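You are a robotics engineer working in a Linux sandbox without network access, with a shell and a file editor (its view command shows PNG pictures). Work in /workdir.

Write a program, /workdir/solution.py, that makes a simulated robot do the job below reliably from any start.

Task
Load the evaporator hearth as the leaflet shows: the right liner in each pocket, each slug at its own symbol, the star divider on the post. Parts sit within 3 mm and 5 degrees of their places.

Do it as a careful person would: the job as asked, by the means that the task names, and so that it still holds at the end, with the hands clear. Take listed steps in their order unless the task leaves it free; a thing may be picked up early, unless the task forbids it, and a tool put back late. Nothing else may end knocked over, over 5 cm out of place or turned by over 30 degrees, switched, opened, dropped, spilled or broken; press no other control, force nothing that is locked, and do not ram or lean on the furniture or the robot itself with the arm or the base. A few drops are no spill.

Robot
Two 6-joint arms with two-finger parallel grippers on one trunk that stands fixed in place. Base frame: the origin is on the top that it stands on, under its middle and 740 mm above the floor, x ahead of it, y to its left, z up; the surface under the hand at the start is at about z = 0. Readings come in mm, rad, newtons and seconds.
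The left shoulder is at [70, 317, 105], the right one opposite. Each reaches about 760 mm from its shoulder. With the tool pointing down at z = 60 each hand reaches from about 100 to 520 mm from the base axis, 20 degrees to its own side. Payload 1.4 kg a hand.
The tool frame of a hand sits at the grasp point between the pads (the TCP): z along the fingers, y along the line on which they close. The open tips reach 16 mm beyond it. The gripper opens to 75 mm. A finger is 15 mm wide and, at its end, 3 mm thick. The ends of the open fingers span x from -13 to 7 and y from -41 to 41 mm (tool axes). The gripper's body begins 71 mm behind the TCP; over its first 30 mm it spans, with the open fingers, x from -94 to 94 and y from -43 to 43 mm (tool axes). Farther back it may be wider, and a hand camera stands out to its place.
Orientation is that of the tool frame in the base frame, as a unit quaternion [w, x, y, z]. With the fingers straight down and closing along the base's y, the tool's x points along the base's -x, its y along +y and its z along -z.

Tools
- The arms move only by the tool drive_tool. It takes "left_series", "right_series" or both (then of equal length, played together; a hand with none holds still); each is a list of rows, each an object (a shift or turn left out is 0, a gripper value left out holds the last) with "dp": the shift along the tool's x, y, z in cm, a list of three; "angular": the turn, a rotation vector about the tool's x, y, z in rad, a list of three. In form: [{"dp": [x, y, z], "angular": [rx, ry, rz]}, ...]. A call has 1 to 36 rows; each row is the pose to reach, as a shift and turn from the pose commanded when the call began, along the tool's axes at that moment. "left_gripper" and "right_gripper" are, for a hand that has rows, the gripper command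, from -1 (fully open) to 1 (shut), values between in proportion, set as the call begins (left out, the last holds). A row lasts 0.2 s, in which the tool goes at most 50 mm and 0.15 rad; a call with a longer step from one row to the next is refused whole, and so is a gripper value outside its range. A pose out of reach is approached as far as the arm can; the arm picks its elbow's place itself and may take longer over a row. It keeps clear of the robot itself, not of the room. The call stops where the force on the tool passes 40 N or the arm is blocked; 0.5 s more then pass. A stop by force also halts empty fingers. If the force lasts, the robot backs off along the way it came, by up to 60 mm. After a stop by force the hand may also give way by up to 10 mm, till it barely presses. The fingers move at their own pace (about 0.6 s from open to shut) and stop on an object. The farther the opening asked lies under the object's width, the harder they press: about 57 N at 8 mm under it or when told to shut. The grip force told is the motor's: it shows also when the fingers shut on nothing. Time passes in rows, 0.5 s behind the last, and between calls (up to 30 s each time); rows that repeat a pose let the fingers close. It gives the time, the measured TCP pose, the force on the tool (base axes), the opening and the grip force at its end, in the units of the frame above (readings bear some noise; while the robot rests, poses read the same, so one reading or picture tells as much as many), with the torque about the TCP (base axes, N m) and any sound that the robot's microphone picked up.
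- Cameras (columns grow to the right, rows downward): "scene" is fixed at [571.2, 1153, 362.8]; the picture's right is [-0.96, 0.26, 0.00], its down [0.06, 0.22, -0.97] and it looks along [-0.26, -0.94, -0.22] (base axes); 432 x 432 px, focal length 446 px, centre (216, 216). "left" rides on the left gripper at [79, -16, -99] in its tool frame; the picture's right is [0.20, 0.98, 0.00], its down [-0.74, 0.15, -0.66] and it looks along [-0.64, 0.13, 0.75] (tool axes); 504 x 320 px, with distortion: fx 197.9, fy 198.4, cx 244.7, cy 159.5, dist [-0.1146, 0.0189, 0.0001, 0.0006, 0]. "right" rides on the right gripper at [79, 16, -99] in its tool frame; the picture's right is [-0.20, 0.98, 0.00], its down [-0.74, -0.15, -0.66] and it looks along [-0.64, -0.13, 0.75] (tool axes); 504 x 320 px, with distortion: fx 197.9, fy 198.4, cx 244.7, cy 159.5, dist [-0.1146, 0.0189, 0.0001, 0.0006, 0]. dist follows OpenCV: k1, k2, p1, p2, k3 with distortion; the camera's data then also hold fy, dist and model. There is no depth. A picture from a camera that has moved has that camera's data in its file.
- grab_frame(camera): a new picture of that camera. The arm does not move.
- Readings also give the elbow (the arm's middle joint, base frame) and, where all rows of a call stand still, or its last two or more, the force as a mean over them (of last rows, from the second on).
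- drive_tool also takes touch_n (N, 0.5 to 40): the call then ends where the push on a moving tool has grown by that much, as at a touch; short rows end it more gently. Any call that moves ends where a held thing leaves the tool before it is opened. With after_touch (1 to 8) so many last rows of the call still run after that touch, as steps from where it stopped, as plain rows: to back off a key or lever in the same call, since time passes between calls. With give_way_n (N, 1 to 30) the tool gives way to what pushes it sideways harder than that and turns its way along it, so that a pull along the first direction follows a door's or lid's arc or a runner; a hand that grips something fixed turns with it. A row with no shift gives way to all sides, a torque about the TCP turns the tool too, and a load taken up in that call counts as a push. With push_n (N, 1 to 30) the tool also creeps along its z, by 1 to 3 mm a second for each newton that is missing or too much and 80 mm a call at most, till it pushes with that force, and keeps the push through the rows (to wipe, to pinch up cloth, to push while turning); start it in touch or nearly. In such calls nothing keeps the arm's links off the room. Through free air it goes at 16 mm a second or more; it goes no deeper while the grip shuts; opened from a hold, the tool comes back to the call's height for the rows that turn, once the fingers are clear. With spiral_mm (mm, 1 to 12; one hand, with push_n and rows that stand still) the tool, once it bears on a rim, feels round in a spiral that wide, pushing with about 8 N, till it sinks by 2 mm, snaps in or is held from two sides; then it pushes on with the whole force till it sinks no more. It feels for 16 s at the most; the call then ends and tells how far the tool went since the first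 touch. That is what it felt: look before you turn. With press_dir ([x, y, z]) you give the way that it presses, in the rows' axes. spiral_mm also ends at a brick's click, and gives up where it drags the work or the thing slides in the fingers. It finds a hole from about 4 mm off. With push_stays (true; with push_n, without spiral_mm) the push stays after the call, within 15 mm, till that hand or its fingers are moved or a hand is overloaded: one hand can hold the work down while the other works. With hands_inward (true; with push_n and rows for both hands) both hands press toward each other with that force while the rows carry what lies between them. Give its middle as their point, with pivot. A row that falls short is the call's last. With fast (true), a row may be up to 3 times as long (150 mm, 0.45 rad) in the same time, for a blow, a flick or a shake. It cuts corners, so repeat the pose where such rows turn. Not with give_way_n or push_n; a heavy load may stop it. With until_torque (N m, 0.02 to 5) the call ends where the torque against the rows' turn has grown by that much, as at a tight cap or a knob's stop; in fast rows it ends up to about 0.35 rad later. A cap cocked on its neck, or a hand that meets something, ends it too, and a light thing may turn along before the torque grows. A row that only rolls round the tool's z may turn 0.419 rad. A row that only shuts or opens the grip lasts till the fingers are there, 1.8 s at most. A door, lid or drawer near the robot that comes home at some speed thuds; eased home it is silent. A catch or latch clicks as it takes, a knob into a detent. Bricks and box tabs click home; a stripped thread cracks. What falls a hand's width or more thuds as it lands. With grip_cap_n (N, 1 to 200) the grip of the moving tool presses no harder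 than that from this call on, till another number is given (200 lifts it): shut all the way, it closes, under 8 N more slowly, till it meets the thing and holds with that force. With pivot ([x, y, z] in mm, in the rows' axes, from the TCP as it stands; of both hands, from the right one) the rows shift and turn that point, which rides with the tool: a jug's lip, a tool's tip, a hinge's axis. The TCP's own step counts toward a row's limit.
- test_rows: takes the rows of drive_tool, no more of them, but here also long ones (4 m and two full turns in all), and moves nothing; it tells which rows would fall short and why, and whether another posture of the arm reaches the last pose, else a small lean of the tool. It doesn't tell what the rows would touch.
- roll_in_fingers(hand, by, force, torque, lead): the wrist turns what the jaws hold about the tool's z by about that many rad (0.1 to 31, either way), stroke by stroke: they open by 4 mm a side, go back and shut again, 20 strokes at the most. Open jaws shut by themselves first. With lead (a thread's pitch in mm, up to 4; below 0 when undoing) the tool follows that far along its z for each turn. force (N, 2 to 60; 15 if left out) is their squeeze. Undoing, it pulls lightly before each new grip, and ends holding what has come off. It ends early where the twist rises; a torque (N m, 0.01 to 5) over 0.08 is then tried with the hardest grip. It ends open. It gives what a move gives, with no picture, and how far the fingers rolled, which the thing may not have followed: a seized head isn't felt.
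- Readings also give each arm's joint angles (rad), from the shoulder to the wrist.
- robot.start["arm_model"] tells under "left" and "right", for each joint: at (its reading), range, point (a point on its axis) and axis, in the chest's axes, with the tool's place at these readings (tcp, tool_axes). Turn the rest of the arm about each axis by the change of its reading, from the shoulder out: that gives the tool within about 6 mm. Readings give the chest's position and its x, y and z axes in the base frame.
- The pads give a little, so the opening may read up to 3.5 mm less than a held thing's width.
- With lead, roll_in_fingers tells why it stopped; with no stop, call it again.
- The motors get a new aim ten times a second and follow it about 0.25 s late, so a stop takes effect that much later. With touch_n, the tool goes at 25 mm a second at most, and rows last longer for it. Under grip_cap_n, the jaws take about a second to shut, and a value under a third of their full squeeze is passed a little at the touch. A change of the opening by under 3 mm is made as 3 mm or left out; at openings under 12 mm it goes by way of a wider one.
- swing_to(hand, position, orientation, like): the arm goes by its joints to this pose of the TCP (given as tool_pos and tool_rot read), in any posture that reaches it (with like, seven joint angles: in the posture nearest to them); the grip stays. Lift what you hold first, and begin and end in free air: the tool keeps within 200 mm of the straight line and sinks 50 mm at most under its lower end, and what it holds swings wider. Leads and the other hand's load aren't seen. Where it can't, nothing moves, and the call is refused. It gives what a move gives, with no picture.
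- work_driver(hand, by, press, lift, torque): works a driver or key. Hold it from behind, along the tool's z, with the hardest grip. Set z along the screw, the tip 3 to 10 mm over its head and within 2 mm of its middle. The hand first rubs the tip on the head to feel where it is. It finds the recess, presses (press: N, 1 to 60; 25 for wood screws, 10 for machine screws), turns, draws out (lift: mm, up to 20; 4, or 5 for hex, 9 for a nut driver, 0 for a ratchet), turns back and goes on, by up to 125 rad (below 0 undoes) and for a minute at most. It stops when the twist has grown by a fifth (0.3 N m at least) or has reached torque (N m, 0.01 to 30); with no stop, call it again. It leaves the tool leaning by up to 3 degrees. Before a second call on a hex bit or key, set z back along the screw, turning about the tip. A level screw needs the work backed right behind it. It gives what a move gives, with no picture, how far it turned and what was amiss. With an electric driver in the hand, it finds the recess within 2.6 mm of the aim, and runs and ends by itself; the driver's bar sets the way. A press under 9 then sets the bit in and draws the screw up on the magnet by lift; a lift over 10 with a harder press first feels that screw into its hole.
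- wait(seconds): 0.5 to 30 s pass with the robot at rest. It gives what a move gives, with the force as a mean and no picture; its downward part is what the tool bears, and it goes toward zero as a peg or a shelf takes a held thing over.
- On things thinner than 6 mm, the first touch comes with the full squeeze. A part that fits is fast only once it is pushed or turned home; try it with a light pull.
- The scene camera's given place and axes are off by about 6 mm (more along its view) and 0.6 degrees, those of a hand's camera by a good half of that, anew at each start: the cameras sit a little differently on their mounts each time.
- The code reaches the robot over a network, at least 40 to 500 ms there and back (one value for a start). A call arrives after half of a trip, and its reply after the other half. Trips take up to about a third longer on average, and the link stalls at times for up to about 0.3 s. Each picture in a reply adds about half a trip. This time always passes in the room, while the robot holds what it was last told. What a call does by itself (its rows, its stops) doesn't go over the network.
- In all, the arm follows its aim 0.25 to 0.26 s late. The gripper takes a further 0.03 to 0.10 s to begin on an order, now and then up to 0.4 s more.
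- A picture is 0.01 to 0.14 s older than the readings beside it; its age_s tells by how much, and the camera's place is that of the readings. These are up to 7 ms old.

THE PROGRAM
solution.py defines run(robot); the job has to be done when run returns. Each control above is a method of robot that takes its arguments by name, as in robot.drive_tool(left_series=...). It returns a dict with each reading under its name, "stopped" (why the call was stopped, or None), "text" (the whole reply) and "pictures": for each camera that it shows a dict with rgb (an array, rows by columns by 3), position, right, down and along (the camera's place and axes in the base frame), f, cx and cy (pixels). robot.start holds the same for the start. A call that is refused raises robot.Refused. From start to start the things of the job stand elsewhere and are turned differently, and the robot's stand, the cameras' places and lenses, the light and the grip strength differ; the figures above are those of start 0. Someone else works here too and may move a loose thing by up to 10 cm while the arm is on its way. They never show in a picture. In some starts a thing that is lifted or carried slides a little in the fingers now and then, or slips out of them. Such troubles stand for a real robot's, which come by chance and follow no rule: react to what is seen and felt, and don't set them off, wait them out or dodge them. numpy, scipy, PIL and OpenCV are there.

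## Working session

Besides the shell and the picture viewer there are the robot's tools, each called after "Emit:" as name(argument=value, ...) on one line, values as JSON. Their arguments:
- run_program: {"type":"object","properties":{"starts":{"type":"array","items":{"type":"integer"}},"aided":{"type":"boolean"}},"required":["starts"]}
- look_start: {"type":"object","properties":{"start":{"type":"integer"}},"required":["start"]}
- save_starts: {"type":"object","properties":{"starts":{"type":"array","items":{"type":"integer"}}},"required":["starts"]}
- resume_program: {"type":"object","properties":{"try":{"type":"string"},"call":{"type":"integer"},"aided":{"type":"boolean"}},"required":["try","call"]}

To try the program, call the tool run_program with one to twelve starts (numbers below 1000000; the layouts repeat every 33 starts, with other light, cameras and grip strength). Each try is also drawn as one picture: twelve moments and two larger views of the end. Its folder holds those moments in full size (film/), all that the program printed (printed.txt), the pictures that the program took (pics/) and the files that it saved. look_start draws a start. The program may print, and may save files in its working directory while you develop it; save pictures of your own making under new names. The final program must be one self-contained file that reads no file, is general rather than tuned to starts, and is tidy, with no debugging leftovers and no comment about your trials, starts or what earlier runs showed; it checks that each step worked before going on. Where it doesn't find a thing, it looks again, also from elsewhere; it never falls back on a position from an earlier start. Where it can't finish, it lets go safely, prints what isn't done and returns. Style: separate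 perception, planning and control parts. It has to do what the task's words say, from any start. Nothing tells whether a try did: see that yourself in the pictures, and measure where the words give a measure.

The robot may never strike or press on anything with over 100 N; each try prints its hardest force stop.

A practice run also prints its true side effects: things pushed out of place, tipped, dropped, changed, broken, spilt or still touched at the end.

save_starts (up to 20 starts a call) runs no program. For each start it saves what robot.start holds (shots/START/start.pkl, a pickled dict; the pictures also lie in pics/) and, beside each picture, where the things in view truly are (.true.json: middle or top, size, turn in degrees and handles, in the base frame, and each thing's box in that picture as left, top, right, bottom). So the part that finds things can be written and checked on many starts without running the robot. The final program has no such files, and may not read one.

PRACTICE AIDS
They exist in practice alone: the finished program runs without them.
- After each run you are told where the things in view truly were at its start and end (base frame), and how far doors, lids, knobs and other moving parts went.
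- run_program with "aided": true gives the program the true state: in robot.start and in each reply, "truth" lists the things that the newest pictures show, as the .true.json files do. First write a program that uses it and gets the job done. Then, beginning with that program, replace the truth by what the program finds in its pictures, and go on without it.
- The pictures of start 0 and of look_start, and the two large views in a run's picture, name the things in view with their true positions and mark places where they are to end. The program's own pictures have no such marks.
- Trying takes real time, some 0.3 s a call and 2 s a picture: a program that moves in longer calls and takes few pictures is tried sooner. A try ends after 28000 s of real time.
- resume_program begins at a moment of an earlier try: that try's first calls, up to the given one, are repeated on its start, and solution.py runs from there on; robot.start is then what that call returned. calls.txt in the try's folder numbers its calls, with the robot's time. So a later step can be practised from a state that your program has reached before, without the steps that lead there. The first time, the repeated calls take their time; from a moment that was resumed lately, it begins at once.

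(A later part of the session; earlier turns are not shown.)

```bash
cd /workdir && cat src/30*.py src/40*.py
```

```text
# ======================================================================================
# Planning
# ======================================================================================

JOINTS = [0, 1, 3, 4, 5, 6]  # the readings that belong to real joints
FULL_OPENING = 75.0
GAPE = 20.0  # how much wider than a part the fingers open to take it
GRIP_POINT = np.array([0.0, 0.0, 15.0])  # the middle of the fingertips
HOVER = 42.0  # height over a grasp or a release at which the first close look is taken
TRAVEL_HEIGHT = 120.0


@dataclass(eq=False)
class Part:
    kind: str
    pose: np.ndarray

    @property
    def shape(self):
        return shape_of(self.kind)

    @property
    def place(self):
        return middle_of(self.shape, self.pose)[:2]

    @property
    def drum(self):
        """An upright drum (x, y, radius, top) that holds its body."""
        return (*self.place, self.shape.radius + 3 * np.sin(tilt_of(self.pose)), carry(self.pose, body_of(self.shape))[:, 2].max())


@dataclass
class Seat:
    """A place where a part can be set down."""

    holder: str  # "hearth" or a tray's name
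    pose: np.ndarray  # the part's pose in the holder's frame
    depth: float  # from the mouth down to the seat


def final_seat(kind, place):
    shape = shape_of(kind)
    return Seat("hearth", standing(pocket_place(place) if place in SYMBOLS else (0, 0), SIXTH / 2, shape.seat), shape.mouth - shape.seat)


@dataclass
class Bench:
    """What is known of the things on the bench."""

    holders: dict = field(default_factory=dict)  # the poses of the hearth and the trays
    leaflet: np.ndarray = None
    loose: list = field(default_factory=list)  # parts that have been seen outside their places
    hints: dict = field(default_factory=lambda: defaultdict(list))  # for a shape, where to look for it, best last
    loaded: list = field(default_factory=list)  # the leaflet's steps that are done

    @property
    def hearth(self):
        return self.holders.get("hearth")

    def pose_of(self, seat):
        return self.holders[seat.holder] @ seat.pose

    def outside(self, holder, place):
        """How far a place lies outside a holder's edge."""
        local = carry(inverse(self.holders[holder]), [*place[:2], 0.0])[:2]
        if holder == "hearth":
            return np.linalg.norm(local) - HEARTH_RADIUS
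        return np.max(np.abs(local) - np.array(TRAY_SIZES[holder]) / 2)

    def holder_near(self, place):
        return min(self.holders, key=lambda holder: self.outside(holder, place))

    def floor_at(self, place):
        holder = self.holder_near(place)
        return 0.0 if self.outside(holder, place) > 0 else HEARTH_TOP if holder == "hearth" else TRAY_FLOOR

    def shift(self, holder, pose):
        """Gives a holder a new pose, and with it the parts on and by it."""
        for part in self.loose:
            if self.holder_near(part.pose[:3, 3]) == holder:
                part.pose = pose @ inverse(self.holders[holder]) @ part.pose
        self.holders[holder] = pose

    def forget(self, part):
        self.loose.remove(part)
        self.hints[part.shape].append(part.place)

    def pending(self):
        return [step for step in LEAFLET_STEPS if step not in self.loaded]

    def on_top(self):
        """The steps done whose parts aren't covered by others."""
        return [(kind, place) for kind, place in self.loaded if kind not in LINERS or (place, place) not in self.loaded]

    def stock(self, shape):
        """The kinds of a shape that are known to stand loose."""
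        return sorted(part.kind for part in self.loose if part.shape is shape)

    def wanted(self, shape):
        """The kinds of a shape that are still to be loaded."""
        return sorted(kind for kind, _ in self.pending() if shape_of(kind) is shape)


class Chain:
    """The kinematics of one arm."""

    def __init__(self, model, chest):
        self.rest = np.array(model["at"])[JOINTS]
        self.low, self.high = np.array(model["range"])[JOINTS].T
        self.points = np.array(model["point"])[JOINTS] + chest
        self.axes = unit(np.array(model["axis"])[JOINTS])
        self.tool = frame(turn(turn_vector(np.array(model["tool_axes"]).T)), np.array(model["tcp"]) + chest)
        self.foot = self.points[0, :2]

    def bearing(self, place):
        return np.arctan2(place[1] - self.foot[1], place[0] - self.foot[0])

    def links(self, joints):
        """The tool's pose, and a point on and the direction of each joint's axis."""
        pose, points, axes = np.eye(4), [], []
        for point, axis, angle in zip(self.points, self.axes, joints - self.rest):
            points.append(carry(pose, point))
            axes.append(pose[:3, :3] @ axis)
            rotation = turn(axis * angle)
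            pose = pose @ frame(rotation, point - rotation @ point)
        return pose @ self.tool, np.array(points), np.array(axes)

    def pose(self, joints):
        return self.links(joints)[0]

    def step(self, joints, start, goal):
        """The change of the joints that takes the tool from one pose to another nearby."""
        pose, points, axes = self.links(joints)
        slope = np.r_[np.cross(axes, pose[:3, 3] - points).T, 200 * axes.T]
        miss = np.r_[goal[:3, 3] - start[:3, 3], 200 * turn_vector(goal[:3, :3] @ start[:3, :3].T)]
        return np.linalg.solve(slope.T @ slope + 10 * np.eye(6), slope.T @ miss)

    def leeway(self, joints):
        """How far the joints are from their limits and the elbow from being stretched."""
        return min(np.min(joints - self.low), np.min(self.high - joints), (joints[2] - 0.35) / 3)

    def solve(self, goal):
        """The joint angles for a pose, elbow up; None if it is out of reach."""
        wrist = carry(goal, [-44, 0, -165])
        if np.linalg.norm(wrist[:2] - self.foot) > 600:
            return None
        swing = self.bearing(wrist) - self.bearing(self.points[3])
        joints = np.array([self.rest[0] + self.axes[0, 2] * swing, 0.4, 1.5, 1.0, np.pi / 2, 0.0])
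        for _ in range(25):
            change = self.step(joints, self.pose(joints), goal)
            joints += change / max(1.0, np.abs(change).max() / 0.5)
            if np.abs(change).max() < 1e-4:
                exact = np.linalg.norm(self.pose(joints)[:3, 3] - goal[:3, 3]) < 0.2
                return joints if exact and self.leeway(joints) > 0 else None
        return None

    def balls(self, joints, opening):
        """Three sets of balls (x, y, z, radius): they cover the hand, the forearm and the upper arm with its foot."""
        pose, points, _ = self.links(joints)
        finger = np.array([[2, 1.5, 11, 4], [-4, 1.5, 11, 4], [0, 3, 0, 6], [-11, 3, 0, 6], [-3, 6, -16, 10],
                           [-20, 4, -16, 10], [-18, 8, -40, 24], [-10, 8, -60, 22], [-55, 4, -64, 24]])
        finger = finger + [0, opening / 2, 0, 0]
        body = [[x, y, -86, 30] for x in (-20, -70) for y in (-28, 28)]
        hand = np.vstack([finger, finger * [1, -1, 1, 1], body, [[-44, 0, -135, 38], [30, 0, -112, 18]],
                          [[86, y, -106, 26] for y in (-16, 16)]])
        hand[:, :3] = carry(pose, hand[:, :3])
        wrist = carry(pose, [-44, 0, -165])
        forearm = [np.r_[points[3] + share * (points[2] - points[3]), 48] for share in np.linspace(0, 1, 6)]
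        upper_arm = [np.r_[points[1] + share * (points[2] - points[1]), 38] for share in np.linspace(0, 1, 9)]
        plate = [[*(self.foot + (0, y)), 11, 64] for y in np.linspace(-52, 52, 5)]
        return (hand, np.vstack([np.r_[wrist + 1.4 * (points[4] - wrist), 44], *forearm]),
                np.vstack([plate, [[*self.foot, z, 42] for z in (55, 90)], upper_arm]))


def hand_axes(heading, tilt):
    """Fingers down and closing level, then leant by tilt so that they point along the heading."""
    return turn_z(heading) @ turn([0.0, -tilt, 0.0]) @ np.diag([-1.0, 1.0, -1.0])


def over_foot(arm, bearing, radius, height, tilt):
    """A pose in the arm's plane."""
    return frame(hand_axes(bearing, tilt), [*(arm.chain.foot + radius * direction(bearing)), height])


def parking_pose(arm):
    return over_foot(arm, 1.5 * arm.side, 250, 200, 0.5)


def gap_to_drum(balls, x, y, radius, top):
    outside = np.c_[np.linalg.norm(balls[:, :2] - (x, y), axis=1) - radius, balls[:, 2] - top]
    distance = np.linalg.norm(np.maximum(outside, 0), axis=1) + np.minimum(outside.max(1), 0)
    return np.min(distance - balls[:, 3])


def gap_to_rod(balls, start, end, radius):
    along = np.subtract(end, start)
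    share = np.clip((balls[:, :3] - start) @ along / (along @ along), 0, 1)
    return np.min(np.linalg.norm(balls[:, :3] - start - share[:, None] * along, axis=1) - balls[:, 3]) - radius


def gap_between(balls, others):
    return np.min(np.linalg.norm(balls[:, None, :3] - others[:, :3], axis=2) - balls[:, 3:] - others[:, 3])


def gap_to_leaflet(balls, leaflet):
    """The stand is taken a little larger than it is, as its pose is known only roughly."""
    x, y, z = carry(inverse(leaflet), balls[:, :3]).T
    front = z * np.sin(LEAFLET_LEAN) - (y + LEAFLET_DEPTH / 2 + 10) * np.cos(LEAFLET_LEAN)
    section = np.max([front, y - LEAFLET_DEPTH / 2, z - LEAFLET_HEIGHT], axis=0)
    outside = np.c_[np.abs(x) - LEAFLET_WIDTH / 2 - 25, section]
    return np.min(np.linalg.norm(np.maximum(outside, 0), axis=1) + np.minimum(outside.max(1), 0) - balls[:, 3])


def crowding(arm, bench, joints, opening):
    """0 where a posture keeps a comfortable distance from everything, 1 or more where it touches."""
    hand, forearm, upper_arm = arm.chain.balls(joints, opening)
    bare = np.vstack([hand, forearm])
    load = np.zeros((0, 4))
    if arm.load and arm.load.kind == "divider":
        tips = moved(arm.chain.pose(joints) @ arm.load.pose, ring(BLADE_REACH - 8, 9.0, count=12))
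        load = np.c_[tips[:, :3], np.full(12, 10.0)]
    whole = np.vstack([bare, load])
    gaps = [(arm.chain.leeway(joints), 0.1),
            (np.min(bare[:, 2] - bare[:, 3]), 2),
            (gap_to_drum(whole, 0, 0, 55, 75), 20),
            (gap_to_rod(whole, (0, 0, 90), (-130, 0, 600), 36), 20),
            (gap_between(np.vstack([hand, load]), upper_arm) - 6, 16),
            (gap_between(whole, arm.neighbour), 40)]
    if bench.hearth is not None:
        gaps.append((gap_to_drum(bare[bare[:, 3] > 8], *bench.hearth[:2, 3], HEARTH_RADIUS, POST_TOP - 4), 6))
    if bench.leaflet is not None:
        gaps.append((gap_to_leaflet(whole, bench.leaflet), 35))
    for part in bench.loose:
        gaps.append((gap_to_drum(hand, *part.drum), 6))
        if part.shape is DIVIDER:
            gaps.append((gap_to_drum(hand, *part.place, BLADE_REACH, part.pose[2, 3] + BLADE_HEIGHT), 6))
    return max(0.0, *(1 - gap / comfortable for gap, comfortable in gaps))


def cheapest(options, extra):
    """Of options (cost, value), the value whose cost and extra cost are least together, and that sum."""
    best = (None, np.inf)
    for cost, value in sorted(options, key=lambda option: option[0]):
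        if cost >= best[1]:
            break
        best = min(best, (value, cost + extra(value)), key=lambda option: option[1])
    return best


def strain(arm, bench, pose, opening, heights=(0.0, HOVER)):
    """The cost of being at a pose and over it: it grows near other things and near the end of the reach."""
    worst = 0.0
    for height in heights:
        joints = arm.joints_for(shifted(pose, height * UP))
        worst = np.inf if joints is None else max(worst, crowding(arm, bench, joints, opening))
        if worst >= 1:
            return np.inf
    return worst + 4 * worst ** 3


def plan_view(arm, bench, target, distance, aside=0.0):
    """A free pose from which the camera looks down on a point, clear of the fingers; None if there is none."""
    in_tool = arm.mount[:3, 3] + distance * unit(np.array([-0.27, 0.05, 0.96]))
    options = []
    for tilt, roll in itertools.product(np.arange(0.0, 0.9, 0.1), np.arange(-1.5, 1.6, 0.3)):
        axes = hand_axes(arm.chain.bearing(target) + roll, tilt)
        pose = frame(axes, target - axes @ in_tool)
        options.append((tilt + 0.6 * abs(roll - aside), shifted(pose, max(0.0, TRAVEL_HEIGHT - pose[2, 3]) * UP)))
    return cheapest(options, lambda pose: strain(arm, bench, pose, FULL_OPENING, (0.0,)))[0]


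def roll_of(arm, pose):
    """How far the hand is turned out of the arm's plane."""
    return wrap(np.arctan2(-pose[0, 1], pose[1, 1]) - arm.chain.bearing(pose[:3, 3]))


def plan_release(arm, bench, shape, held, seat):
    """The pose in its seat's frame in which a held part is set down most easily (or None), and its cost.

    In a tray, a liner or slug may be let go aslant where the hand can't turn it upright.
    """
    count = 6 if shape is DIVIDER else 24
    lean = np.arctan2(held[0, 2], -held[2, 2])
    slants = [0.0] if shape is DIVIDER or seat.holder == "hearth" else np.sign(lean) * np.arange(0, abs(lean) + 0.01, 0.12)
    options = []
    for yaw, slant in itertools.product(np.arange(count) * 2 * np.pi / count, slants):
        axes = turn_z(yaw) @ turn(slant * held[1, :3])
        pose = grounded(shape, frame(axes, -shape.height / 2 * axes[:, 2]), 0.0)
        tool = bench.pose_of(seat) @ pose @ inverse(held)
        if tool[2, 2] < -0.55 and abs(roll_of(arm, tool)) < 2.1:
            options.append((0.3 * abs(roll_of(arm, tool)) + 4 * abs(slant), (pose, tool)))
    choice, cost = cheapest(options, lambda option: strain(arm, bench, option[1], 2 * shape.radius + 8))
    return choice and choice[0], cost


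def plan_grasp(arm, bench, part, seat):
    """The tool's pose in the part's frame that serves best to pick it and to seat it (or None), and its cost."""
    shape = part.shape
    others = replace(bench, loose=[other for other in bench.loose if other is not part])
    floor = shape.mouth if bench.outside("hearth", part.place) < 0 else bench.floor_at(part.place)
    options = []
    for tilt, roll in itertools.product(np.arange(-0.45, shape.steepest if seat.holder == "hearth" else 1.0, 0.05), np.arange(-1.8, 1.9, 0.3)):
        axes = hand_axes(arm.chain.bearing(part.place) + roll, tilt)
        tips = carry(part.pose, (shape.height - shape.bite + 4) * UP) - 4 * UP
        tips[2] = max(tips[2], floor + 3 + 7 * abs(tilt))
        if abs(axes[:, 1] @ part.pose[:3, 2]) < 0.17:
            options.append((1.5 * abs(tilt - 0.1) + 0.3 * abs(roll), frame(axes, tips - axes @ GRIP_POINT)))
    release_costs = {}

    def extra(pose):
        cost = strain(arm, others, pose, 2 * shape.radius + GAPE)
        held = inverse(pose) @ part.pose
        lean = round(np.arctan2(held[0, 2], held[2, 2]), 2)
        if cost < np.inf and lean not in release_costs:
            release_costs[lean] = plan_release(arm, others, shape, held, seat)[1]
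        return cost + release_costs.get(lean, 0.0)

    pose, cost = cheapest(options, extra)
    return None if pose is None else inverse(part.pose) @ pose, cost


def plan_rests(arm, bench, part):
    """For each tray, a free spot for a part at an easy distance from an arm."""
    radius = BLADE_REACH if part.shape is DIVIDER else part.shape.radius + GAPE
    rests = []
    for tray in filter(bench.holders.__contains__, TRAY_SIZES):
        options = []
        for spot in grid(80, 10):
            seat = Seat(tray, standing(spot, 0.0, TRAY_FLOOR), TRAY_RIM - TRAY_FLOOR)
            place = bench.pose_of(seat)[:2, 3]
            room = min((np.linalg.norm(place - other.place) - other.shape.radius for other in bench.loose if other is not part), default=100)
            if room > radius and bench.outside(tray, place) < 1 - radius:
                options.append((min(room, 100) - np.linalg.norm(spot) - 0.8 * abs(np.linalg.norm(place - arm.chain.foot) - 300), seat))
        rests += [best_of(options)[1]] if options else []
    return rests


def plan_path(arm, bench, goal):
    """Joint angles that lead up, round the arm's foot and down to a pose; None if there is no free way."""
    def polar(pose):
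        return np.array([np.linalg.norm(pose[:2, 3] - arm.chain.foot), pose[2, 3], arm.chain.bearing(pose[:3, 3]),
                         roll_of(arm, pose), np.arctan2(-pose[2, 0], -pose[2, 2])])

    def joints_at(radius, height, bearing, roll, tilt):
        for give in np.arange(0.0, 0.5, 0.07):
            axes = turn_z(bearing) @ turn([0, -give, 0]) @ hand_axes(roll, tilt)
            joints = arm.joints_for(frame(axes, [*(arm.chain.foot + radius * direction(bearing)), height]))
            if joints is not None and arm.chain.leeway(joints) > 0.04:
                return joints
        return None

    ends = np.array([polar(arm.pose), polar(goal)])
    ends[:, 1] = np.maximum(ends[:, 1], TRAVEL_HEIGHT + (20 if arm.load and arm.load.kind == "divider" else 0))
    count = 3 + int(apart(arm.pose, goal) / 45 + abs(ends[1, 3] - ends[0, 3]) / 0.4)
    last = arm.joints_for(goal)
    best = (None, 0.85)
    bulges = ((0, 0), (60, 0), (-60, 0), (0, 50), (120, 0), (-120, 0), (60, 60), (-100, 60))
    for bulge, stagger in itertools.product(bulges, (0.0, 0.8)):  # staggered, the arm swings while it is drawn in
        shares = np.linspace(0, 1, int(count * (1 + stagger)))
        early = np.array([1, 0, 0, 0, 1]) == (ends[1, 0] < ends[0, 0])
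        stations = ends[0] + (ends[1] - ends[0]) * np.clip(shares[:, None] * (1 + stagger) - stagger * ~early, 0, 1)
        stations[:, :2] += np.outer(np.sin(np.pi * shares), bulge)
        path = [joints_at(*station) for station in stations] + [last]
        if all(joints is not None for joints in path):
            crowd = max(crowding(arm, bench, joints, arm.opening) for joints in path[1:-1])
            if crowd < best[1] - 0.05:
                best = (path, crowd)
            if crowd < 0.2:
                break
    return best[0]


# ======================================================================================
# Control: one arm
# ======================================================================================

FRICTION = np.radians([0.39, 1.05, 0.69, 0.45, 0.55, 0.47])  # how far each joint stops short of its aim
FRICTION_GROWTH = np.radians([0.03, 0.31, -0.08, -0.06, 0.0, 0.0])  # for each 100 mm of reach beyond 300
DROOP = np.radians([0.03, 0.2, 0.15, 0.06, 0.0, 0.0])
MEMORY = np.array([0.54, 0.61, 0.9, 0.9, 0.3, 0.45])  # share of an unusual lag that lasts into a short move onward
SLACK = np.array([0.69, 0.17, -0.1, -0.3, 0.3, 0.0])  # share of the friction that a short move back doesn't meet
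SLUGGISHNESS = np.array([0.0, 0.0, 0.0, 0.8, 0.5, 0.5])  # rows by which the wrist trails the other joints
LONGEST_ROW, FAST, SLOW, CREEP = 42.0, 32.0, 6.0, 1.5  # mm a row


def stride(start, end):
    """The length of a step between two poses, with a turn counted as the robot's limits count it."""
    step = inverse(start) @ end
    return max(np.linalg.norm(step[:3, 3]), 320 * np.linalg.norm(turn_vector(step[:3, :3])))


@dataclass
class Lesson:
    """What a picture has shown of the readings' error."""

    read: np.ndarray  # the tool's pose as it was read then
    lean: np.ndarray  # turn from the read to the true tool, in the axes of the arm's plane
    rise: float  # the true tool's height over the read one
    doubt: np.ndarray  # of the rise and of the lean's level parts

    def distance(self, pose):
        """The error changes less with the tool's height than with its place over the bench."""
        return stride(self.read, shifted(pose, 0.6 * (self.read[2, 3] - pose[2, 3]) * UP))


class Arm:
    """Moves one arm, making up for its joints' friction and for the error of its readings."""

    def __init__(self, robot, hand):
        self.robot, self.hand, self.side = robot, hand, 1 if hand == "left" else -1
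        self.chain = Chain(robot.start["arm_model"][hand], np.array(robot.start["chest position"]))
        self.reply = robot.start
        self.aim = self.joints  # the joint angles last commanded
        self.lessons = []
        self.lesson = Lesson(self.read_pose, np.zeros(3), 0.0, FULL_DOUBT)  # the one in use
        self.mount = nominal_mount(self.side)
        self.balance = np.ones(3)
        self.load = None  # the part in the fingers, with its pose in the tool frame
        self.neighbour = None  # balls that cover the other arm where it parks

    def reading(self, name):
        return np.array(self.reply[f"{self.hand}_{name}"], float)

    @property
    def joints(self):
        return self.reading("joint angles")[JOINTS]

    @property
    def opening(self):
        return float(self.reading("opening"))

    @property
    def read_pose(self):
        return frame(Rotation.from_quat(np.roll(self.reading("tool_rot"), -1)).as_matrix(), self.reading("tool_pos"))

    def lean_at(self, pose):
        return turn(turn_z(self.chain.bearing(pose[:3, 3])) @ self.lesson.lean)

    def as_true(self, read):
        return frame(self.lean_at(read) @ read[:3, :3], read[:3, 3] + self.lesson.rise * UP)

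    def as_read(self, pose):
        return frame(self.lean_at(pose).T @ pose[:3, :3], pose[:3, 3] - self.lesson.rise * UP)

    @property
    def pose(self):
        """Where the tool is believed to be."""
        return self.as_true(self.read_pose)

    @property
    def doubt(self):
        """The farther the tool is from where a lesson was learnt, the less that lesson tells."""
        growth = (self.lesson.distance(self.read_pose) + 10) * np.array([0.03, 1e-4, 1e-4])
        return np.minimum(np.hypot(self.lesson.doubt, growth), FULL_DOUBT)

    def believe(self, thought, pose, doubt):
        """Takes on the height and attitude that a picture has shown the tool to have, not those thought."""
        read = self.as_read(thought)
        lean = turn_z(-self.chain.bearing(read[:3, 3])) @ turn_vector(pose[:3, :3] @ read[:3, :3].T)
        self.lesson = Lesson(read, lean, pose[2, 3] - read[2, 3], doubt)
        self.lessons.append(self.lesson)

    def recall(self, pose):
        """Takes up the lesson that was learnt nearest to a pose."""
        self.lesson = min(self.lessons, key=lambda lesson: lesson.distance(pose), default=self.lesson)

    def joints_for(self, pose):
        return self.chain.solve(self.as_read(pose))

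    def picture(self):
        return self.robot.grab_frame(camera=self.hand)["pictures"][self.hand]

    def view(self, picture=None, read=None):
        """A new picture, or an earlier one with the pose read then, with the hand masked out."""
        tool = self.pose if read is None else self.as_true(read)
        view = View(picture or self.picture(), tool @ self.mount, self.balance)
        hide_hand(view, tool, self.side, self.opening)
        return view

    def calibrate(self, pictures):
        """Learns the camera's place and colour cast from pictures taken with open fingers."""
        mounts = [find_mount(picture, self.side, FULL_OPENING) for picture in pictures]
        mounts = [mount for mount in mounts if mount is not None]
        if not mounts:
            raise Trouble(f"the {self.hand} camera doesn't show its fingers")
        self.mount = min(mounts, key=lambda mount: np.abs(np.array(mounts) - mount).sum())
        self.balance = find_balance(pictures)

    def call(self, control, **arguments):
        try:
            self.reply = getattr(self.robot, control)(**arguments)
        except self.robot.Refused as refusal:
            raise Trouble(f"the {self.hand} arm refused a move: {refusal}") from refusal
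        if self.reply["stopped"] or "out of reach" in self.reply["text"]:
            self.aim = self.joints
            raise Trouble(f"the {self.hand} arm stopped short: {self.reply['stopped'] or 'out of reach'}")

    def reset(self):
        """In free air, commands the very pose that is read, so that the aim is known exactly."""
        joints = np.clip(self.joints, self.chain.low + 0.03, self.chain.high - 0.03)
        pose = self.chain.pose(joints)
        quaternion = np.roll(Rotation.from_matrix(pose[:3, :3]).as_quat(), 1)
        self.call("swing_to", hand=self.hand, position=pose[:3, 3].tolist(), orientation=quaternion.tolist(),
                  like=np.insert(joints, 2, 0.0).tolist())
        self.aim = joints

    def send(self, aims, **options):
        """Drives through a list of joint angles, one for each row, or more rows where a step is too long for one."""
        stops = [self.aim]
        for aim in aims:
            count = 1 + int(stride(self.chain.pose(stops[-1]), self.chain.pose(aim)) / LONGEST_ROW)
            stops.extend(np.linspace(stops[-1], aim, count + 1)[1:])
        for first in range(1, len(stops), 36):
            batch = stops[first:first + 36]
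            start = inverse(self.chain.pose(self.aim))
            steps = [start @ self.chain.pose(aim) for aim in batch]
            rows = [{"dp": (step[:3, 3] / 10).tolist(), "angular": turn_vector(step[:3, :3]).tolist()} for step in steps]
            self.call("drive_tool", **{f"{self.hand}_series": rows}, **options)
            self.aim = batch[-1]

    def lead_for(self, lead, move, joints):
        """How far the aim has to be ahead of the joints at the end of a move that began with a given lead."""
        reach = np.linalg.norm(self.chain.links(joints)[1][3, :2] - self.chain.foot)
        sliding = np.sign(move) * (FRICTION + FRICTION_GROWTH * (reach / 100 - 3)) - DROOP
        starting = np.where(lead * move > 0, MEMORY * (lead - sliding), -SLACK * sliding)
        return np.where(np.abs(move) > 1e-6, sliding + starting * np.exp(-np.abs(move) / 0.016), lead)

    def follow(self, waypoints, pace, rest=3):
        """Moves the joints through waypoints, easing in and out, with each aim ahead by the joint's friction."""
        corners = np.array([self.joints, *waypoints])
        fine = np.vstack([corners[:1], *(np.linspace(a, b, 7)[1:] for a, b in zip(corners, corners[1:]))])
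        poses = [self.chain.pose(joints) for joints in fine]
        way = np.cumsum([0.0, *map(stride, poses, poses[1:])])
        count = int(np.ceil(way[-1] / pace)) + 2
        speed = np.minimum(np.minimum(np.arange(1, count + 1), np.arange(count, 0, -1)), 3.0)
        marks = np.r_[0.0, np.cumsum(speed)] / speed.sum() * way[-1]
        track = np.stack([np.interp(marks, way, column) for column in fine.T], axis=1)
        lead = first_lead = self.aim - self.joints
        move = np.zeros(6)  # of each joint since it last turned back
        aims = []
        for last, here, coming in zip(track, track[1:], [*track[2:], track[-1]]):
            back = move * (here - last) < 0
            first_lead, move = np.where(back, lead, first_lead), np.where(back, 0.0, move) + here - last
            wanted = self.lead_for(first_lead, move, here)
            lead = wanted if way[-1] < 40 or pace <= SLOW else lead + np.clip(wanted - lead, -0.012, 0.012)
            aims.append(np.clip(here + lead + SLUGGISHNESS * (coming - here), self.chain.low + 0.01, self.chain.high - 0.01))
        self.send(aims + aims[-1:] * rest)

    def nudge(self, goal):
        """Moves the tool toward a nearby pose; joints that would barely turn are left alone."""
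        change = self.chain.step(self.joints, self.read_pose, self.as_read(goal))
        self.follow([self.joints + change * (np.abs(change) > 0.0008)], SLOW, rest=1)

    def settle(self, goal, tolerance):
        """Corrects the joints until the readings put the tool at a nearby pose."""
        for _ in range(4):
            miss = inverse(self.pose) @ goal
            if np.linalg.norm(miss[:3, 3]) < tolerance and np.linalg.norm(turn_vector(miss[:3, :3])) < 0.02:
                break
            self.nudge(goal)

    def line(self, goal, pace, rest=3):
        """Moves the tool straight to a pose."""
        start = self.pose
        swing = turn_vector(goal[:3, :3] @ start[:3, :3].T)
        shift = goal[:3, 3] - start[:3, 3]
        shares = np.linspace(0, 1, 2 + int(np.linalg.norm(shift) / 20))[1:]
        waypoints = [self.joints_for(frame(turn(s * swing) @ start[:3, :3], start[:3, 3] + s * shift)) for s in shares]
        if any(joints is None for joints in waypoints):
            raise Trouble(f"the {self.hand} arm can't reach along a straight line")
        self.follow(waypoints, pace, rest)

    def holds(self, shape):
        return -5 < self.opening - 2 * shape.radius < 2

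    def grip(self, opening, rows=3, **options):
        options[f"{self.hand}_gripper"] = float(np.clip(1 - 2 * opening / FULL_OPENING, -1, 1))
        self.send([self.aim] * rows, **options)
```

```bash
cd /workdir && cat src/50*.py src/60*.py dev/trace.py
```

```text
# ======================================================================================
# Control: looking
# ======================================================================================

ASIDES = (0.0, 0.6, -0.6)  # rolls of the hand that give a look from elsewhere


class Scout:
    """Takes one arm's camera about and keeps what is known of the bench up to date."""

    def __init__(self, arm, bench):
        self.arm, self.bench = arm, bench
        self.parked = False
        self.sweeps = 0

    def travel(self, goal):
        self.arm.recall(goal)
        path = plan_path(self.arm, self.bench, goal)
        if path is None:
            raise Trouble(f"the {self.arm.hand} arm has no free way")
        self.parked = False
        self.arm.follow(path, FAST)
        if stride(self.arm.pose, goal) > 25:
            raise Trouble(f"the {self.arm.hand} arm was held up on its way")

    def draw_in(self, goal):
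        """Goes up and then close round the arm's foot, where nothing stands, to a pose there."""
        arm = self.arm
        poses = [shifted(arm.pose, max(0.0, TRAVEL_HEIGHT - arm.pose[2, 3]) * UP),
                 over_foot(arm, arm.chain.bearing(arm.pose[:3, 3]), 190, goal[2, 3], 0.4), goal]
        self.parked = False
        arm.follow([joints for joints in map(arm.joints_for, poses) if joints is not None], FAST)

    def park(self):
        if not self.parked:
            self.draw_in(parking_pose(self.arm))
            self.parked = True

    def look_at(self, target, distance, aside=0.0):
        pose = plan_view(self.arm, self.bench, target, distance, aside)
        if pose is None:
            raise Trouble(f"the {self.arm.hand} camera can't be brought over {np.round(target[:2])}")
        self.travel(pose)
        if not self.arm.load:
            self.arm.grip(FULL_OPENING, 1)
        return self.arm.view()

    def survey(self):
        """Looks over the whole bench, each time from another height, for what isn't known yet."""
        arm, bench = self.arm, self.bench
        height, offset = ((220, 0.0), (260, 0.3), (200, -0.25))[self.sweeps % 3]
        arm.grip(FULL_OPENING, 1)
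        shots = []
        for bearing in (0.8, 0.2, -0.4, -1.05):
            self.draw_in(over_foot(arm, arm.side * (bearing + offset), 185, height, 0.36))
            shots.append((arm.picture(), arm.read_pose))
        self.sweeps += 1
        if not arm.lessons:
            arm.calibrate([picture for picture, _ in shots])
        middle = arm.chain.foot + (250, -100 * arm.side)
        hearth = bench.hearth
        if hearth is None:
            (score, hearth), shot = max(((spot_hearth(arm.view(*shot), middle, 420), shot) for shot in shots),
                                        key=lambda found: found[0][0])
            hearth = fix_hearth(arm, arm.view(*shot), hearth, (), 25.0) if score > 0.1 else None
            if hearth is None:
                raise Trouble("the hearth isn't in sight")
        views = [arm.view(*shot) for shot in shots]
        if bench.leaflet is None:
            bench.leaflet = find_leaflet(views, hearth)
        for name in TRAY_SIZES:
            if name not in bench.holders:
                others = [bench.holders[other] for other in TRAY_SIZES if other in bench.holders]
                score, tray = max((spot_tray(view, name, middle, 460, others) for view in views), key=lambda found: found[0])
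                P("    tray", name, round(score, 2), tray[:2, 3])
                if score > 0.3:
                    bench.holders[name] = tray
        if bench.wanted(DIVIDER) != bench.stock(DIVIDER):
            away = [(*hearth[:2, 3], 150), (0, 0, 120), (*arm.chain.foot * (1, -1), 120)]
            away += [(*holder[:2, 3], 110) for holder in bench.holders.values()]
            for view in views:
                hide_leaflet(view, bench.leaflet)
            stars = sorted((spot_divider(view, middle, 560, 0.0, away) for view in views), key=lambda found: found[0])
            P("    star", [(round(score, 2), *pose[:2, 3].astype(int).tolist()) for score, pose in stars])
            bench.hints[DIVIDER] = [pose[:2, 3] for score, pose in stars if score > 0.4]
            bench.loose = [part for part in bench.loose if part.shape is not DIVIDER]
            bench.loose += [Part("star", standing(place)) for place in bench.hints[DIVIDER][-1:]]
        if bench.hearth is None:
            self.read_hearth(hearth)

    def read_hearth(self, rough):
        """Learns the hearth's exact pose and which pocket bears which symbol."""
        for aside in ASIDES:
            view = self.look_at(carry(rough, HEARTH_TOP * UP), 230, aside)
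            hearth = fix_hearth(self.arm, view, rough, (), 25.0)
            hearth = None if hearth is None else read_labels(view, hearth)
            if hearth is not None:
                self.bench.holders["hearth"] = hearth
                return
        raise Trouble("the hearth's labels can't be read")

    def fix(self, view, holder, slack):
        """Finds the hearth or a tray again in a picture; tells whether it is there."""
        bench = self.bench
        if holder == "hearth":
            pose = fix_hearth(self.arm, view, bench.hearth, bench.loaded, slack)
        else:
            drums = [(*bench.hearth[:2, 3], HEARTH_RADIUS + 10, HEARTH_TOP)]
            drums += [(*part.pose[:2, 3], part.shape.radius + 2, part.pose[2, 3] + part.shape.height) for part in bench.loose]
            pose = fix_tray(self.arm, view, holder, bench.holders[holder], drums, slack)
        if pose is not None:
            bench.shift(holder, pose)
        return pose is not None

    def scan(self, shape, place, distance, aside):
        """Looks down on a place and notes the parts of one shape that are in sight."""
        arm, bench = self.arm, self.bench
        view = self.look_at(np.r_[place, 20.0], distance, aside)
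        holder = bench.holder_near(place)
        if bench.outside(holder, place) < 60 and not self.fix(view, holder, 35.0) and holder == shape.name:
            del bench.holders[holder]
            raise Trouble(f"the {holder} tray isn't where it was")
        if shape is DIVIDER:
            pose = fix_divider(arm, view, standing(place, 0.0, bench.floor_at(place)), 200.0)
            found = [] if pose is None else [Part("divider", pose)]
        else:
            found = [Part(kind_of(view, shape, pose) or shape.name, pose) for pose in spot_cups(view, shape, place, 220, bench.floor_at)
                     if bench.outside("hearth", pose[:3, 3]) > shape.radius]
        bench.loose = [part for part in bench.loose if part.shape is not shape] + found
        P("    stock", [(part.kind, *part.pose[:2, 3].astype(int).tolist()) for part in found], "" if bench.stock(shape) == bench.wanted(shape) else "ODD")

    def locate(self, part, slack):
        """Takes a close look at a part and updates its pose."""
        view, bench = self.arm.view(), self.bench
        if part.shape is DIVIDER:
            pose = fix_divider(self.arm, view, part.pose, 200.0 if slack > 10 else slack)
        else:
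            holder = bench.holder_near(part.pose[:3, 3])
            sure = self.fix(view, holder, slack) or bench.outside(holder, part.pose[:3, 3]) > 0
            quality, pose = fix_cup(view, part.shape, part.pose, slack / 2)
            P("    cup", round(quality, 2), (pose - part.pose)[:2, 3])
            pose = pose if sure and quality > (0.38 if slack > 10 else 0.22) else None
        if pose is None:
            bench.forget(part)
            raise Trouble(f"the {part.kind} isn't where it was")
        part.pose = pose

    def locate_seat(self, seat, slack):
        """Takes a close look at the held part and at the place where it is to go."""
        arm = self.arm
        view = arm.view()
        pose = fix_held(view, arm.load.shape, arm.pose, arm.pose @ arm.load.pose)
        if pose is None or not arm.holds(arm.load.shape):
            raise Trouble(f"the {arm.load.kind} isn't in the fingers as it was")
        arm.load.pose = inverse(arm.pose) @ pose
        hide_part(view, arm.load.shape, pose)
        if not self.fix(view, seat.holder, slack):
            raise Trouble(f"the place for the {arm.load.kind} isn't seen")


# ======================================================================================
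# Control: handling
# ======================================================================================

GRIP_FORCE = 30.0
CORRIDOR = 1.6  # a part is lowered into its place only while it is this near to its axis
ATTEMPTS = 8


class Handler(Scout):
    """Picks parts up and sets them down with one arm, steered by its camera."""

    def pick(self, part, grasp):
        arm, shape = self.arm, part.shape

        def goal(height):
            return shifted(part.pose @ grasp, height * UP)

        self.travel(goal(HOVER))
        arm.grip(2 * shape.radius + GAPE, 1)
        self.locate(part, 20.0)
        if apart(arm.pose, goal(0.0)) > 25:
            raise Trouble(f"the {part.kind} stands elsewhere than thought")
        arm.line(goal(shape.bite + 9), SLOW)
        self.locate(part, 6.0)
        arm.settle(goal(shape.bite + 9), 3.0)
        arm.line(goal(0.0), SLOW, 1)
        if arm.pose[2, 3] > goal(6.5)[2, 3]:
            self.bench.forget(part)
            raise Trouble(f"the fingers don't get down round the {part.kind}")
        arm.settle(goal(0.0), 1.5)
        arm.grip(0.0, 6, grip_cap_n=GRIP_FORCE)
        if not arm.holds(shape):
            self.bench.forget(part)
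            raise Trouble(f"the fingers closed to {arm.opening:.0f} mm on the {part.kind}")
        self.locate(part, 6.0)
        self.bench.loose.remove(part)
        arm.load = Part(part.kind, inverse(arm.pose) @ part.pose)
        arm.line(shifted(arm.pose, 30 * UP), 2 * SLOW, 0)

    def place(self, seat):
        arm, bench, kind, shape = self.arm, self.bench, self.arm.load.kind, self.arm.load.shape
        yaw, _ = plan_release(arm, bench, shape, arm.load.pose, bench.pose_of(seat))
        if yaw is None:
            raise Trouble(f"the {kind} can't be set down as it is held")

        def goal(height):
            return bench.pose_of(seat) @ standing((0, 0), yaw, height) @ inverse(arm.load.pose)

        def offset():
            miss = (arm.pose @ arm.load.pose - bench.pose_of(seat))[:3, 3]
            return np.linalg.norm(miss[:2]), miss[2]

        self.travel(goal(HOVER))
        self.locate_seat(seat, 20.0)
        arm.line(goal(seat.depth + 8), SLOW)
        self.locate_seat(seat, 6.0)
        for stop in (seat.depth + 3.5, seat.depth - 3):
            for _ in range(12):
                aside, height = offset()
                P("    step", round(aside, 1), round(height - seat.depth, 1), arm.reading("force"))
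                if height < stop and (aside < CORRIDOR or height < seat.depth - 3):
                    break
                lowest = seat.depth + 2 if aside > 2 * CORRIDOR else -np.inf
                arm.nudge(goal(max(height - (3.0 if aside < CORRIDOR else 0.5), lowest)))
            else:
                raise Trouble(f"the {kind} doesn't enter its place")
            if stop > seat.depth:
                self.locate_seat(seat, 6.0)
        tips = carry(goal(0.0), [[7, 0, 16], [-8, 0, 16]])[:, 2].min()
        drop = max(1.0, seat.pose[2, 3] + seat.depth + 1.0 - tips)
        arm.line(goal(drop), CREEP if shape is DIVIDER else 2 * CREEP)
        P("    release", kind, ((arm.pose @ arm.load.pose) - bench.pose_of(seat))[:3, 3].round(1), round(drop, 1))
        arm.view()
        if arm.pose[2, 3] > goal(drop + 4.5)[2, 3]:
            raise Trouble(f"the {kind} doesn't go down into its place")
        arm.load = None
        arm.grip(2 * shape.radius + 10)
        self.lift(arm.pose[2, 3] + 35)

    def lift(self, height):
        """Raises the hand, as straight as its reach allows, and goes on where it is stopped."""
        arm = self.arm
        for inward in (0.0, 0.0, 0.0, 0.4, 0.4, 1.0, -0.5):
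            if arm.pose[2, 3] < height - 8:
                way = np.r_[inward * unit(arm.chain.foot - arm.pose[:2, 3]), 1.0]
                with contextlib.suppress(Trouble):
                    arm.line(shifted(arm.pose, min(height - arm.pose[2, 3], 40) * way), SLOW)

    def back_off(self):
        """After a trouble: lets go of what isn't truly held and rises into free air."""
        arm = self.arm
        if arm.load and not arm.holds(arm.load.shape):
            self.bench.hints[arm.load.shape].append(arm.pose[:2, 3])
            arm.load = None
        if not arm.load:
            arm.grip(arm.opening + 10)
        self.lift(TRAVEL_HEIGHT)
        arm.reset()


class Job:
    """Works through the leaflet with the left arm; the right one fetches what stands too far from it."""

    def __init__(self, robot):
        self.bench = Bench()
        arms = Arm(robot, "left"), Arm(robot, "right")
        for arm, other in (arms, arms[::-1]):
            arm.neighbour = np.vstack(other.chain.balls(other.joints_for(parking_pose(other)), FULL_OPENING))
        self.left, self.right = (Handler(arm, self.bench) for arm in arms)
        self.active = self.right

    def use(self, handler):
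        """Only one arm is away from its parking place at a time."""
        if handler is not self.active:
            self.active.park()
            self.active = handler
        if not handler.sweeps:
            handler.survey()
        return handler

    def find(self, kind):
        """The nearest loose part of a kind. Looks, also from elsewhere, until the stock is what the leaflet needs."""
        bench, shape = self.bench, shape_of(kind)
        for distance, aside in itertools.product((290, 230, 380), ASIDES):
            if bench.stock(shape) == bench.wanted(shape):
                break
            if not bench.hints[shape] and shape.name not in bench.holders:
                self.survey_again()
            if shape.name in bench.holders or bench.hints[shape]:
                place = bench.holders[shape.name][:2, 3] if shape.name in bench.holders else bench.hints[shape].pop()
                self.use(self.nearer(place)).scan(shape, place, distance, aside)
        parts = [part for part in bench.loose if part.kind == kind]
        if not 0 < len(parts) <= bench.wanted(shape).count(kind):
            raise Trouble(f"the {kind} isn't found")
        return min(parts, key=lambda part: np.linalg.norm(part.pose[:2, 3] - self.left.arm.chain.foot))

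    def nearer(self, place):
        left, right = (np.linalg.norm(place - handler.arm.chain.foot) for handler in (self.left, self.right))
        return self.right if left > max(620, right) else self.left

    def survey_again(self):
        handler = min(self.right, self.left, key=lambda handler: handler.sweeps)
        sweeps = handler.sweeps
        if self.use(handler).sweeps == sweeps:
            handler.survey()

    def relay(self, part):
        """Moves a part to a free spot in a tray, where the left hand gets a good grasp of it."""
        bench = self.bench
        options = []
        for handler, tray in itertools.product((self.right, self.left), set(TRAY_SIZES) & set(bench.holders)):
            seat = plan_rest(self.left.arm, bench, part, tray)
            if seat is not None and apart(bench.pose_of(seat), part.pose) > 30:
                grasp, cost = plan_grasp(handler.arm, bench, part, bench.pose_of(seat))
                options.append((cost, (handler, seat)))
        choice, _ = cheapest(options, lambda _: 0.0)
        if choice is None:
            raise Trouble(f"neither hand can bring the {part.kind} nearer")
        handler, seat = choice
        self.use(handler)
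        if not handler.fix(handler.look_at(bench.pose_of(seat)[:3, 3], 290), seat.holder, 45.0):
            del bench.holders[seat.holder]
            raise Trouble(f"the {seat.holder} tray isn't where it was")
        handler.scan(part.shape, part.pose[:2, 3], 260, 0.0)
        part = self.find(part.kind)
        self.use(handler)
        grasp, _ = plan_grasp(handler.arm, bench, part, bench.pose_of(seat))
        if grasp is None:
            raise Trouble(f"the {part.kind} is out of reach")
        handler.pick(part, grasp)
        self.put_aside(seat)

    def put_aside(self, seat):
        kind = self.active.arm.load.kind
        self.active.place(seat)
        self.bench.hints[shape_of(kind)].append(self.bench.pose_of(seat)[:2, 3])

    def load(self, kind, place):
        bench, left, seat = self.bench, self.left, final_seat(kind, place)
        if self.right.arm.load:
            self.put_aside(plan_rest(left.arm, bench, self.right.arm.load, "slug"))
        if bench.hearth is None and self.use(left).bench.hearth is None:
            left.survey()
        if not left.arm.load:
            part = self.find(kind)
            grasp, _ = plan_grasp(left.arm, bench, part, bench.pose_of(seat), part.shape.steepest)
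            if grasp is None:
                self.relay(part)
                return
            self.use(left).pick(part, grasp)
        left.place(seat)
        bench.loaded.append((kind, place))
        view = left.arm.view()
        left.fix(view, "hearth", 6.0)
        P("    seating", kind, *(np.round(x, 2) for x in seating(view, shape_of(kind), bench.pose_of(seat))))

    def run(self):
        for handler in (self.left, self.right):
            handler.arm.reset()
        for step in LEAFLET_STEPS:
            for _ in range(ATTEMPTS):
                try:
                    self.load(*step)
                except Trouble as trouble:
                    print(trouble)
                    self.active.back_off()
                if step in self.bench.loaded:
                    break
            else:
                print("Not done:", step)
                return
        self.active.park()


def run(robot):
    Job(robot).run()


# ---- dev tracing
import pickle as _pk, time as _tm, traceback as _tb
_run = run
def run(robot):
    np.set_printoptions(precision=1, suppress=True, linewidth=220)
    out = open('out.txt', 'w'); LOG = []; G = globals(); cur = {}
    def P(*a): print(*a, file=out, flush=True)
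    G['P'] = P
    def flush():
        if 'im' in cur: cv2.imwrite(f"v{cur['n']:03d}.jpg", cur.pop('im')[:480], [1, 88])
    _view = Arm.view
    def view(self, picture=None, read=None):
        if picture is not None: return _view(self, picture, read)
        flush(); r = self.robot.grab_frame(camera=self.hand); p = r['pictures'][self.hand]; v = _view(self, p)
        tag = '/'.join(f.name for f in _tb.extract_stack()[-3:-1]); b = cur['job'].bench
        LOG.append(dict(tag=tag, hand=self.hand, pic=p, read=self.read_pose, opening=self.opening, truth=r.get('truth'), lean=self.lesson.lean, rise=self.lesson.rise, joints=self.joints, doubt=self.doubt,
                        mount=self.mount, balance=self.balance, load=self.load and (self.load.kind, self.load.pose), holders=dict(b.holders), leaflet=b.leaflet,
                        loose=[(q.kind, q.pose) for q in b.loose], loaded=list(b.loaded)))
        cur.update(v=v, n=len(LOG) - 1, im=cv2.resize(np.ascontiguousarray(np.asarray(p['rgb'])[..., ::-1]), None, fx=2, fy=2, interpolation=cv2.INTER_CUBIC))
        cv2.putText(cur['im'], f"{cur['n']} {tag}", (150, 20), 0, .6, (0, 255, 255), 1, cv2.LINE_AA)
        P(f"v{cur['n']} t{self.reply['time']:.0f} {tag}", self.pose[:3, 3], f"tilt {np.degrees(np.arctan2(-self.pose[2,0],-self.pose[2,2])):.0f} roll {np.degrees(roll_of(self,self.pose)):.0f} open {self.opening:.1f} F", self.reading('force'))
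        return v
    Arm.view = view
    _fit = View.fit
    def fit(self, outline, *a, **k):
        f = _fit(self, outline, *a, **k); cur['fit'] = f
        if self is cur.get('v') and 'im' in cur and f.quality > .3 and (len(a) < 3 or a[2][-1] < 2):
            for p in (self.pixels(moved(f.motion, outline)[:, :3]) + .5) * 2 - .5: cv2.circle(cur['im'], tuple(np.round(np.clip(p, -9999, 9999) * 16).astype(int).tolist()), 8, (0, 255, 0), -1, cv2.LINE_AA, 4)
        return f
    View.fit = fit
    def wrap_(name, show):
        f = G[name]
        def g(*a, **k):
            t = _tm.process_time(); r = f(*a, **k); s = show(r, *a); t = _tm.process_time() - t
            if s or t > 2: P('   ', name, s, f'[{t:.1f}s]' if t > 1 else '')
            return r
        G[name] = g
    def d6(m): return np.r_[m[:3, 3], np.degrees(turn_vector(m[:3, :3]))]
    wrap_('level', lambda r, arm, v, p, *a: f"q{G['level'].fit.quality:.2f} s{G['level'].fit.seen:.2f} " + ('None' if r is None else f"d{r[:2,3]-p[:2,3]} lean{np.degrees(arm.lesson.lean[:2])} rise {arm.lesson.rise:.1f}"))
    wrap_('fix_held', lambda r, v, sh, tool, p, *a: f"q{fix_held.s[0]:.2f}/{fix_held.s[1]:.2f}/{fix_held.s[2]:.2f} " + ('None' if r is None else '' if r is p else f"top{carry(inverse(tool)@r,sh.height*UP)} was{carry(inverse(tool)@p,sh.height*UP)} rot{np.degrees(tool[:3,:3].T@turn_vector(r[:3,:3]@p[:3,:3].T))}"))
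    wrap_('plan_grasp', lambda r, *a: '' if r[0] is not None else 'None'); wrap_('plan_path', lambda r, *a: '' if r is not None else 'None')
    _call = Arm.call
    def call(self, control, **k):
        try: _call(self, control, **k)
        finally:
            reply = self.reply
            if reply['stopped'] or 'short' in reply['text'] or reply.get('sound'): P('   !!', reply['time'], self.pose[:3, 3], self.opening, [l for l in reply['text'].splitlines() if not l.startswith(('left_', 'right_', 'chest', 'time'))])
    Arm.call = call
    MOVES = []; _follow = Arm.follow
    def follow(self, waypoints, pace, rest=3, **k):
        a = (self.joints, self.aim); _follow(self, waypoints, pace, rest, **k)
        MOVES.append(dict(hand=self.hand, start=a[0], aim0=a[1], want=waypoints[-1], aim=self.aim, got=self.joints, pace=pace, rest=rest, way=np.array(waypoints), n=len(LOG)))
    Arm.follow = follow
    _init = Job.__init__
    def init(self, robot): _init(self, robot); cur['job'] = self
    Job.__init__ = init
    _ti = Trouble.__init__
    def ti(self, *a): _ti(self, *a); P('   TROUBLE', *a)
    Trouble.__init__ = ti
    try: _run(robot)
    except Exception: _tb.print_exc(limit=-3); P(_tb.format_exc())
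    flush(); _pk.dump(dict(start=dict(robot.start), log=LOG, moves=MOVES), open('log.pkl', 'wb'))
```

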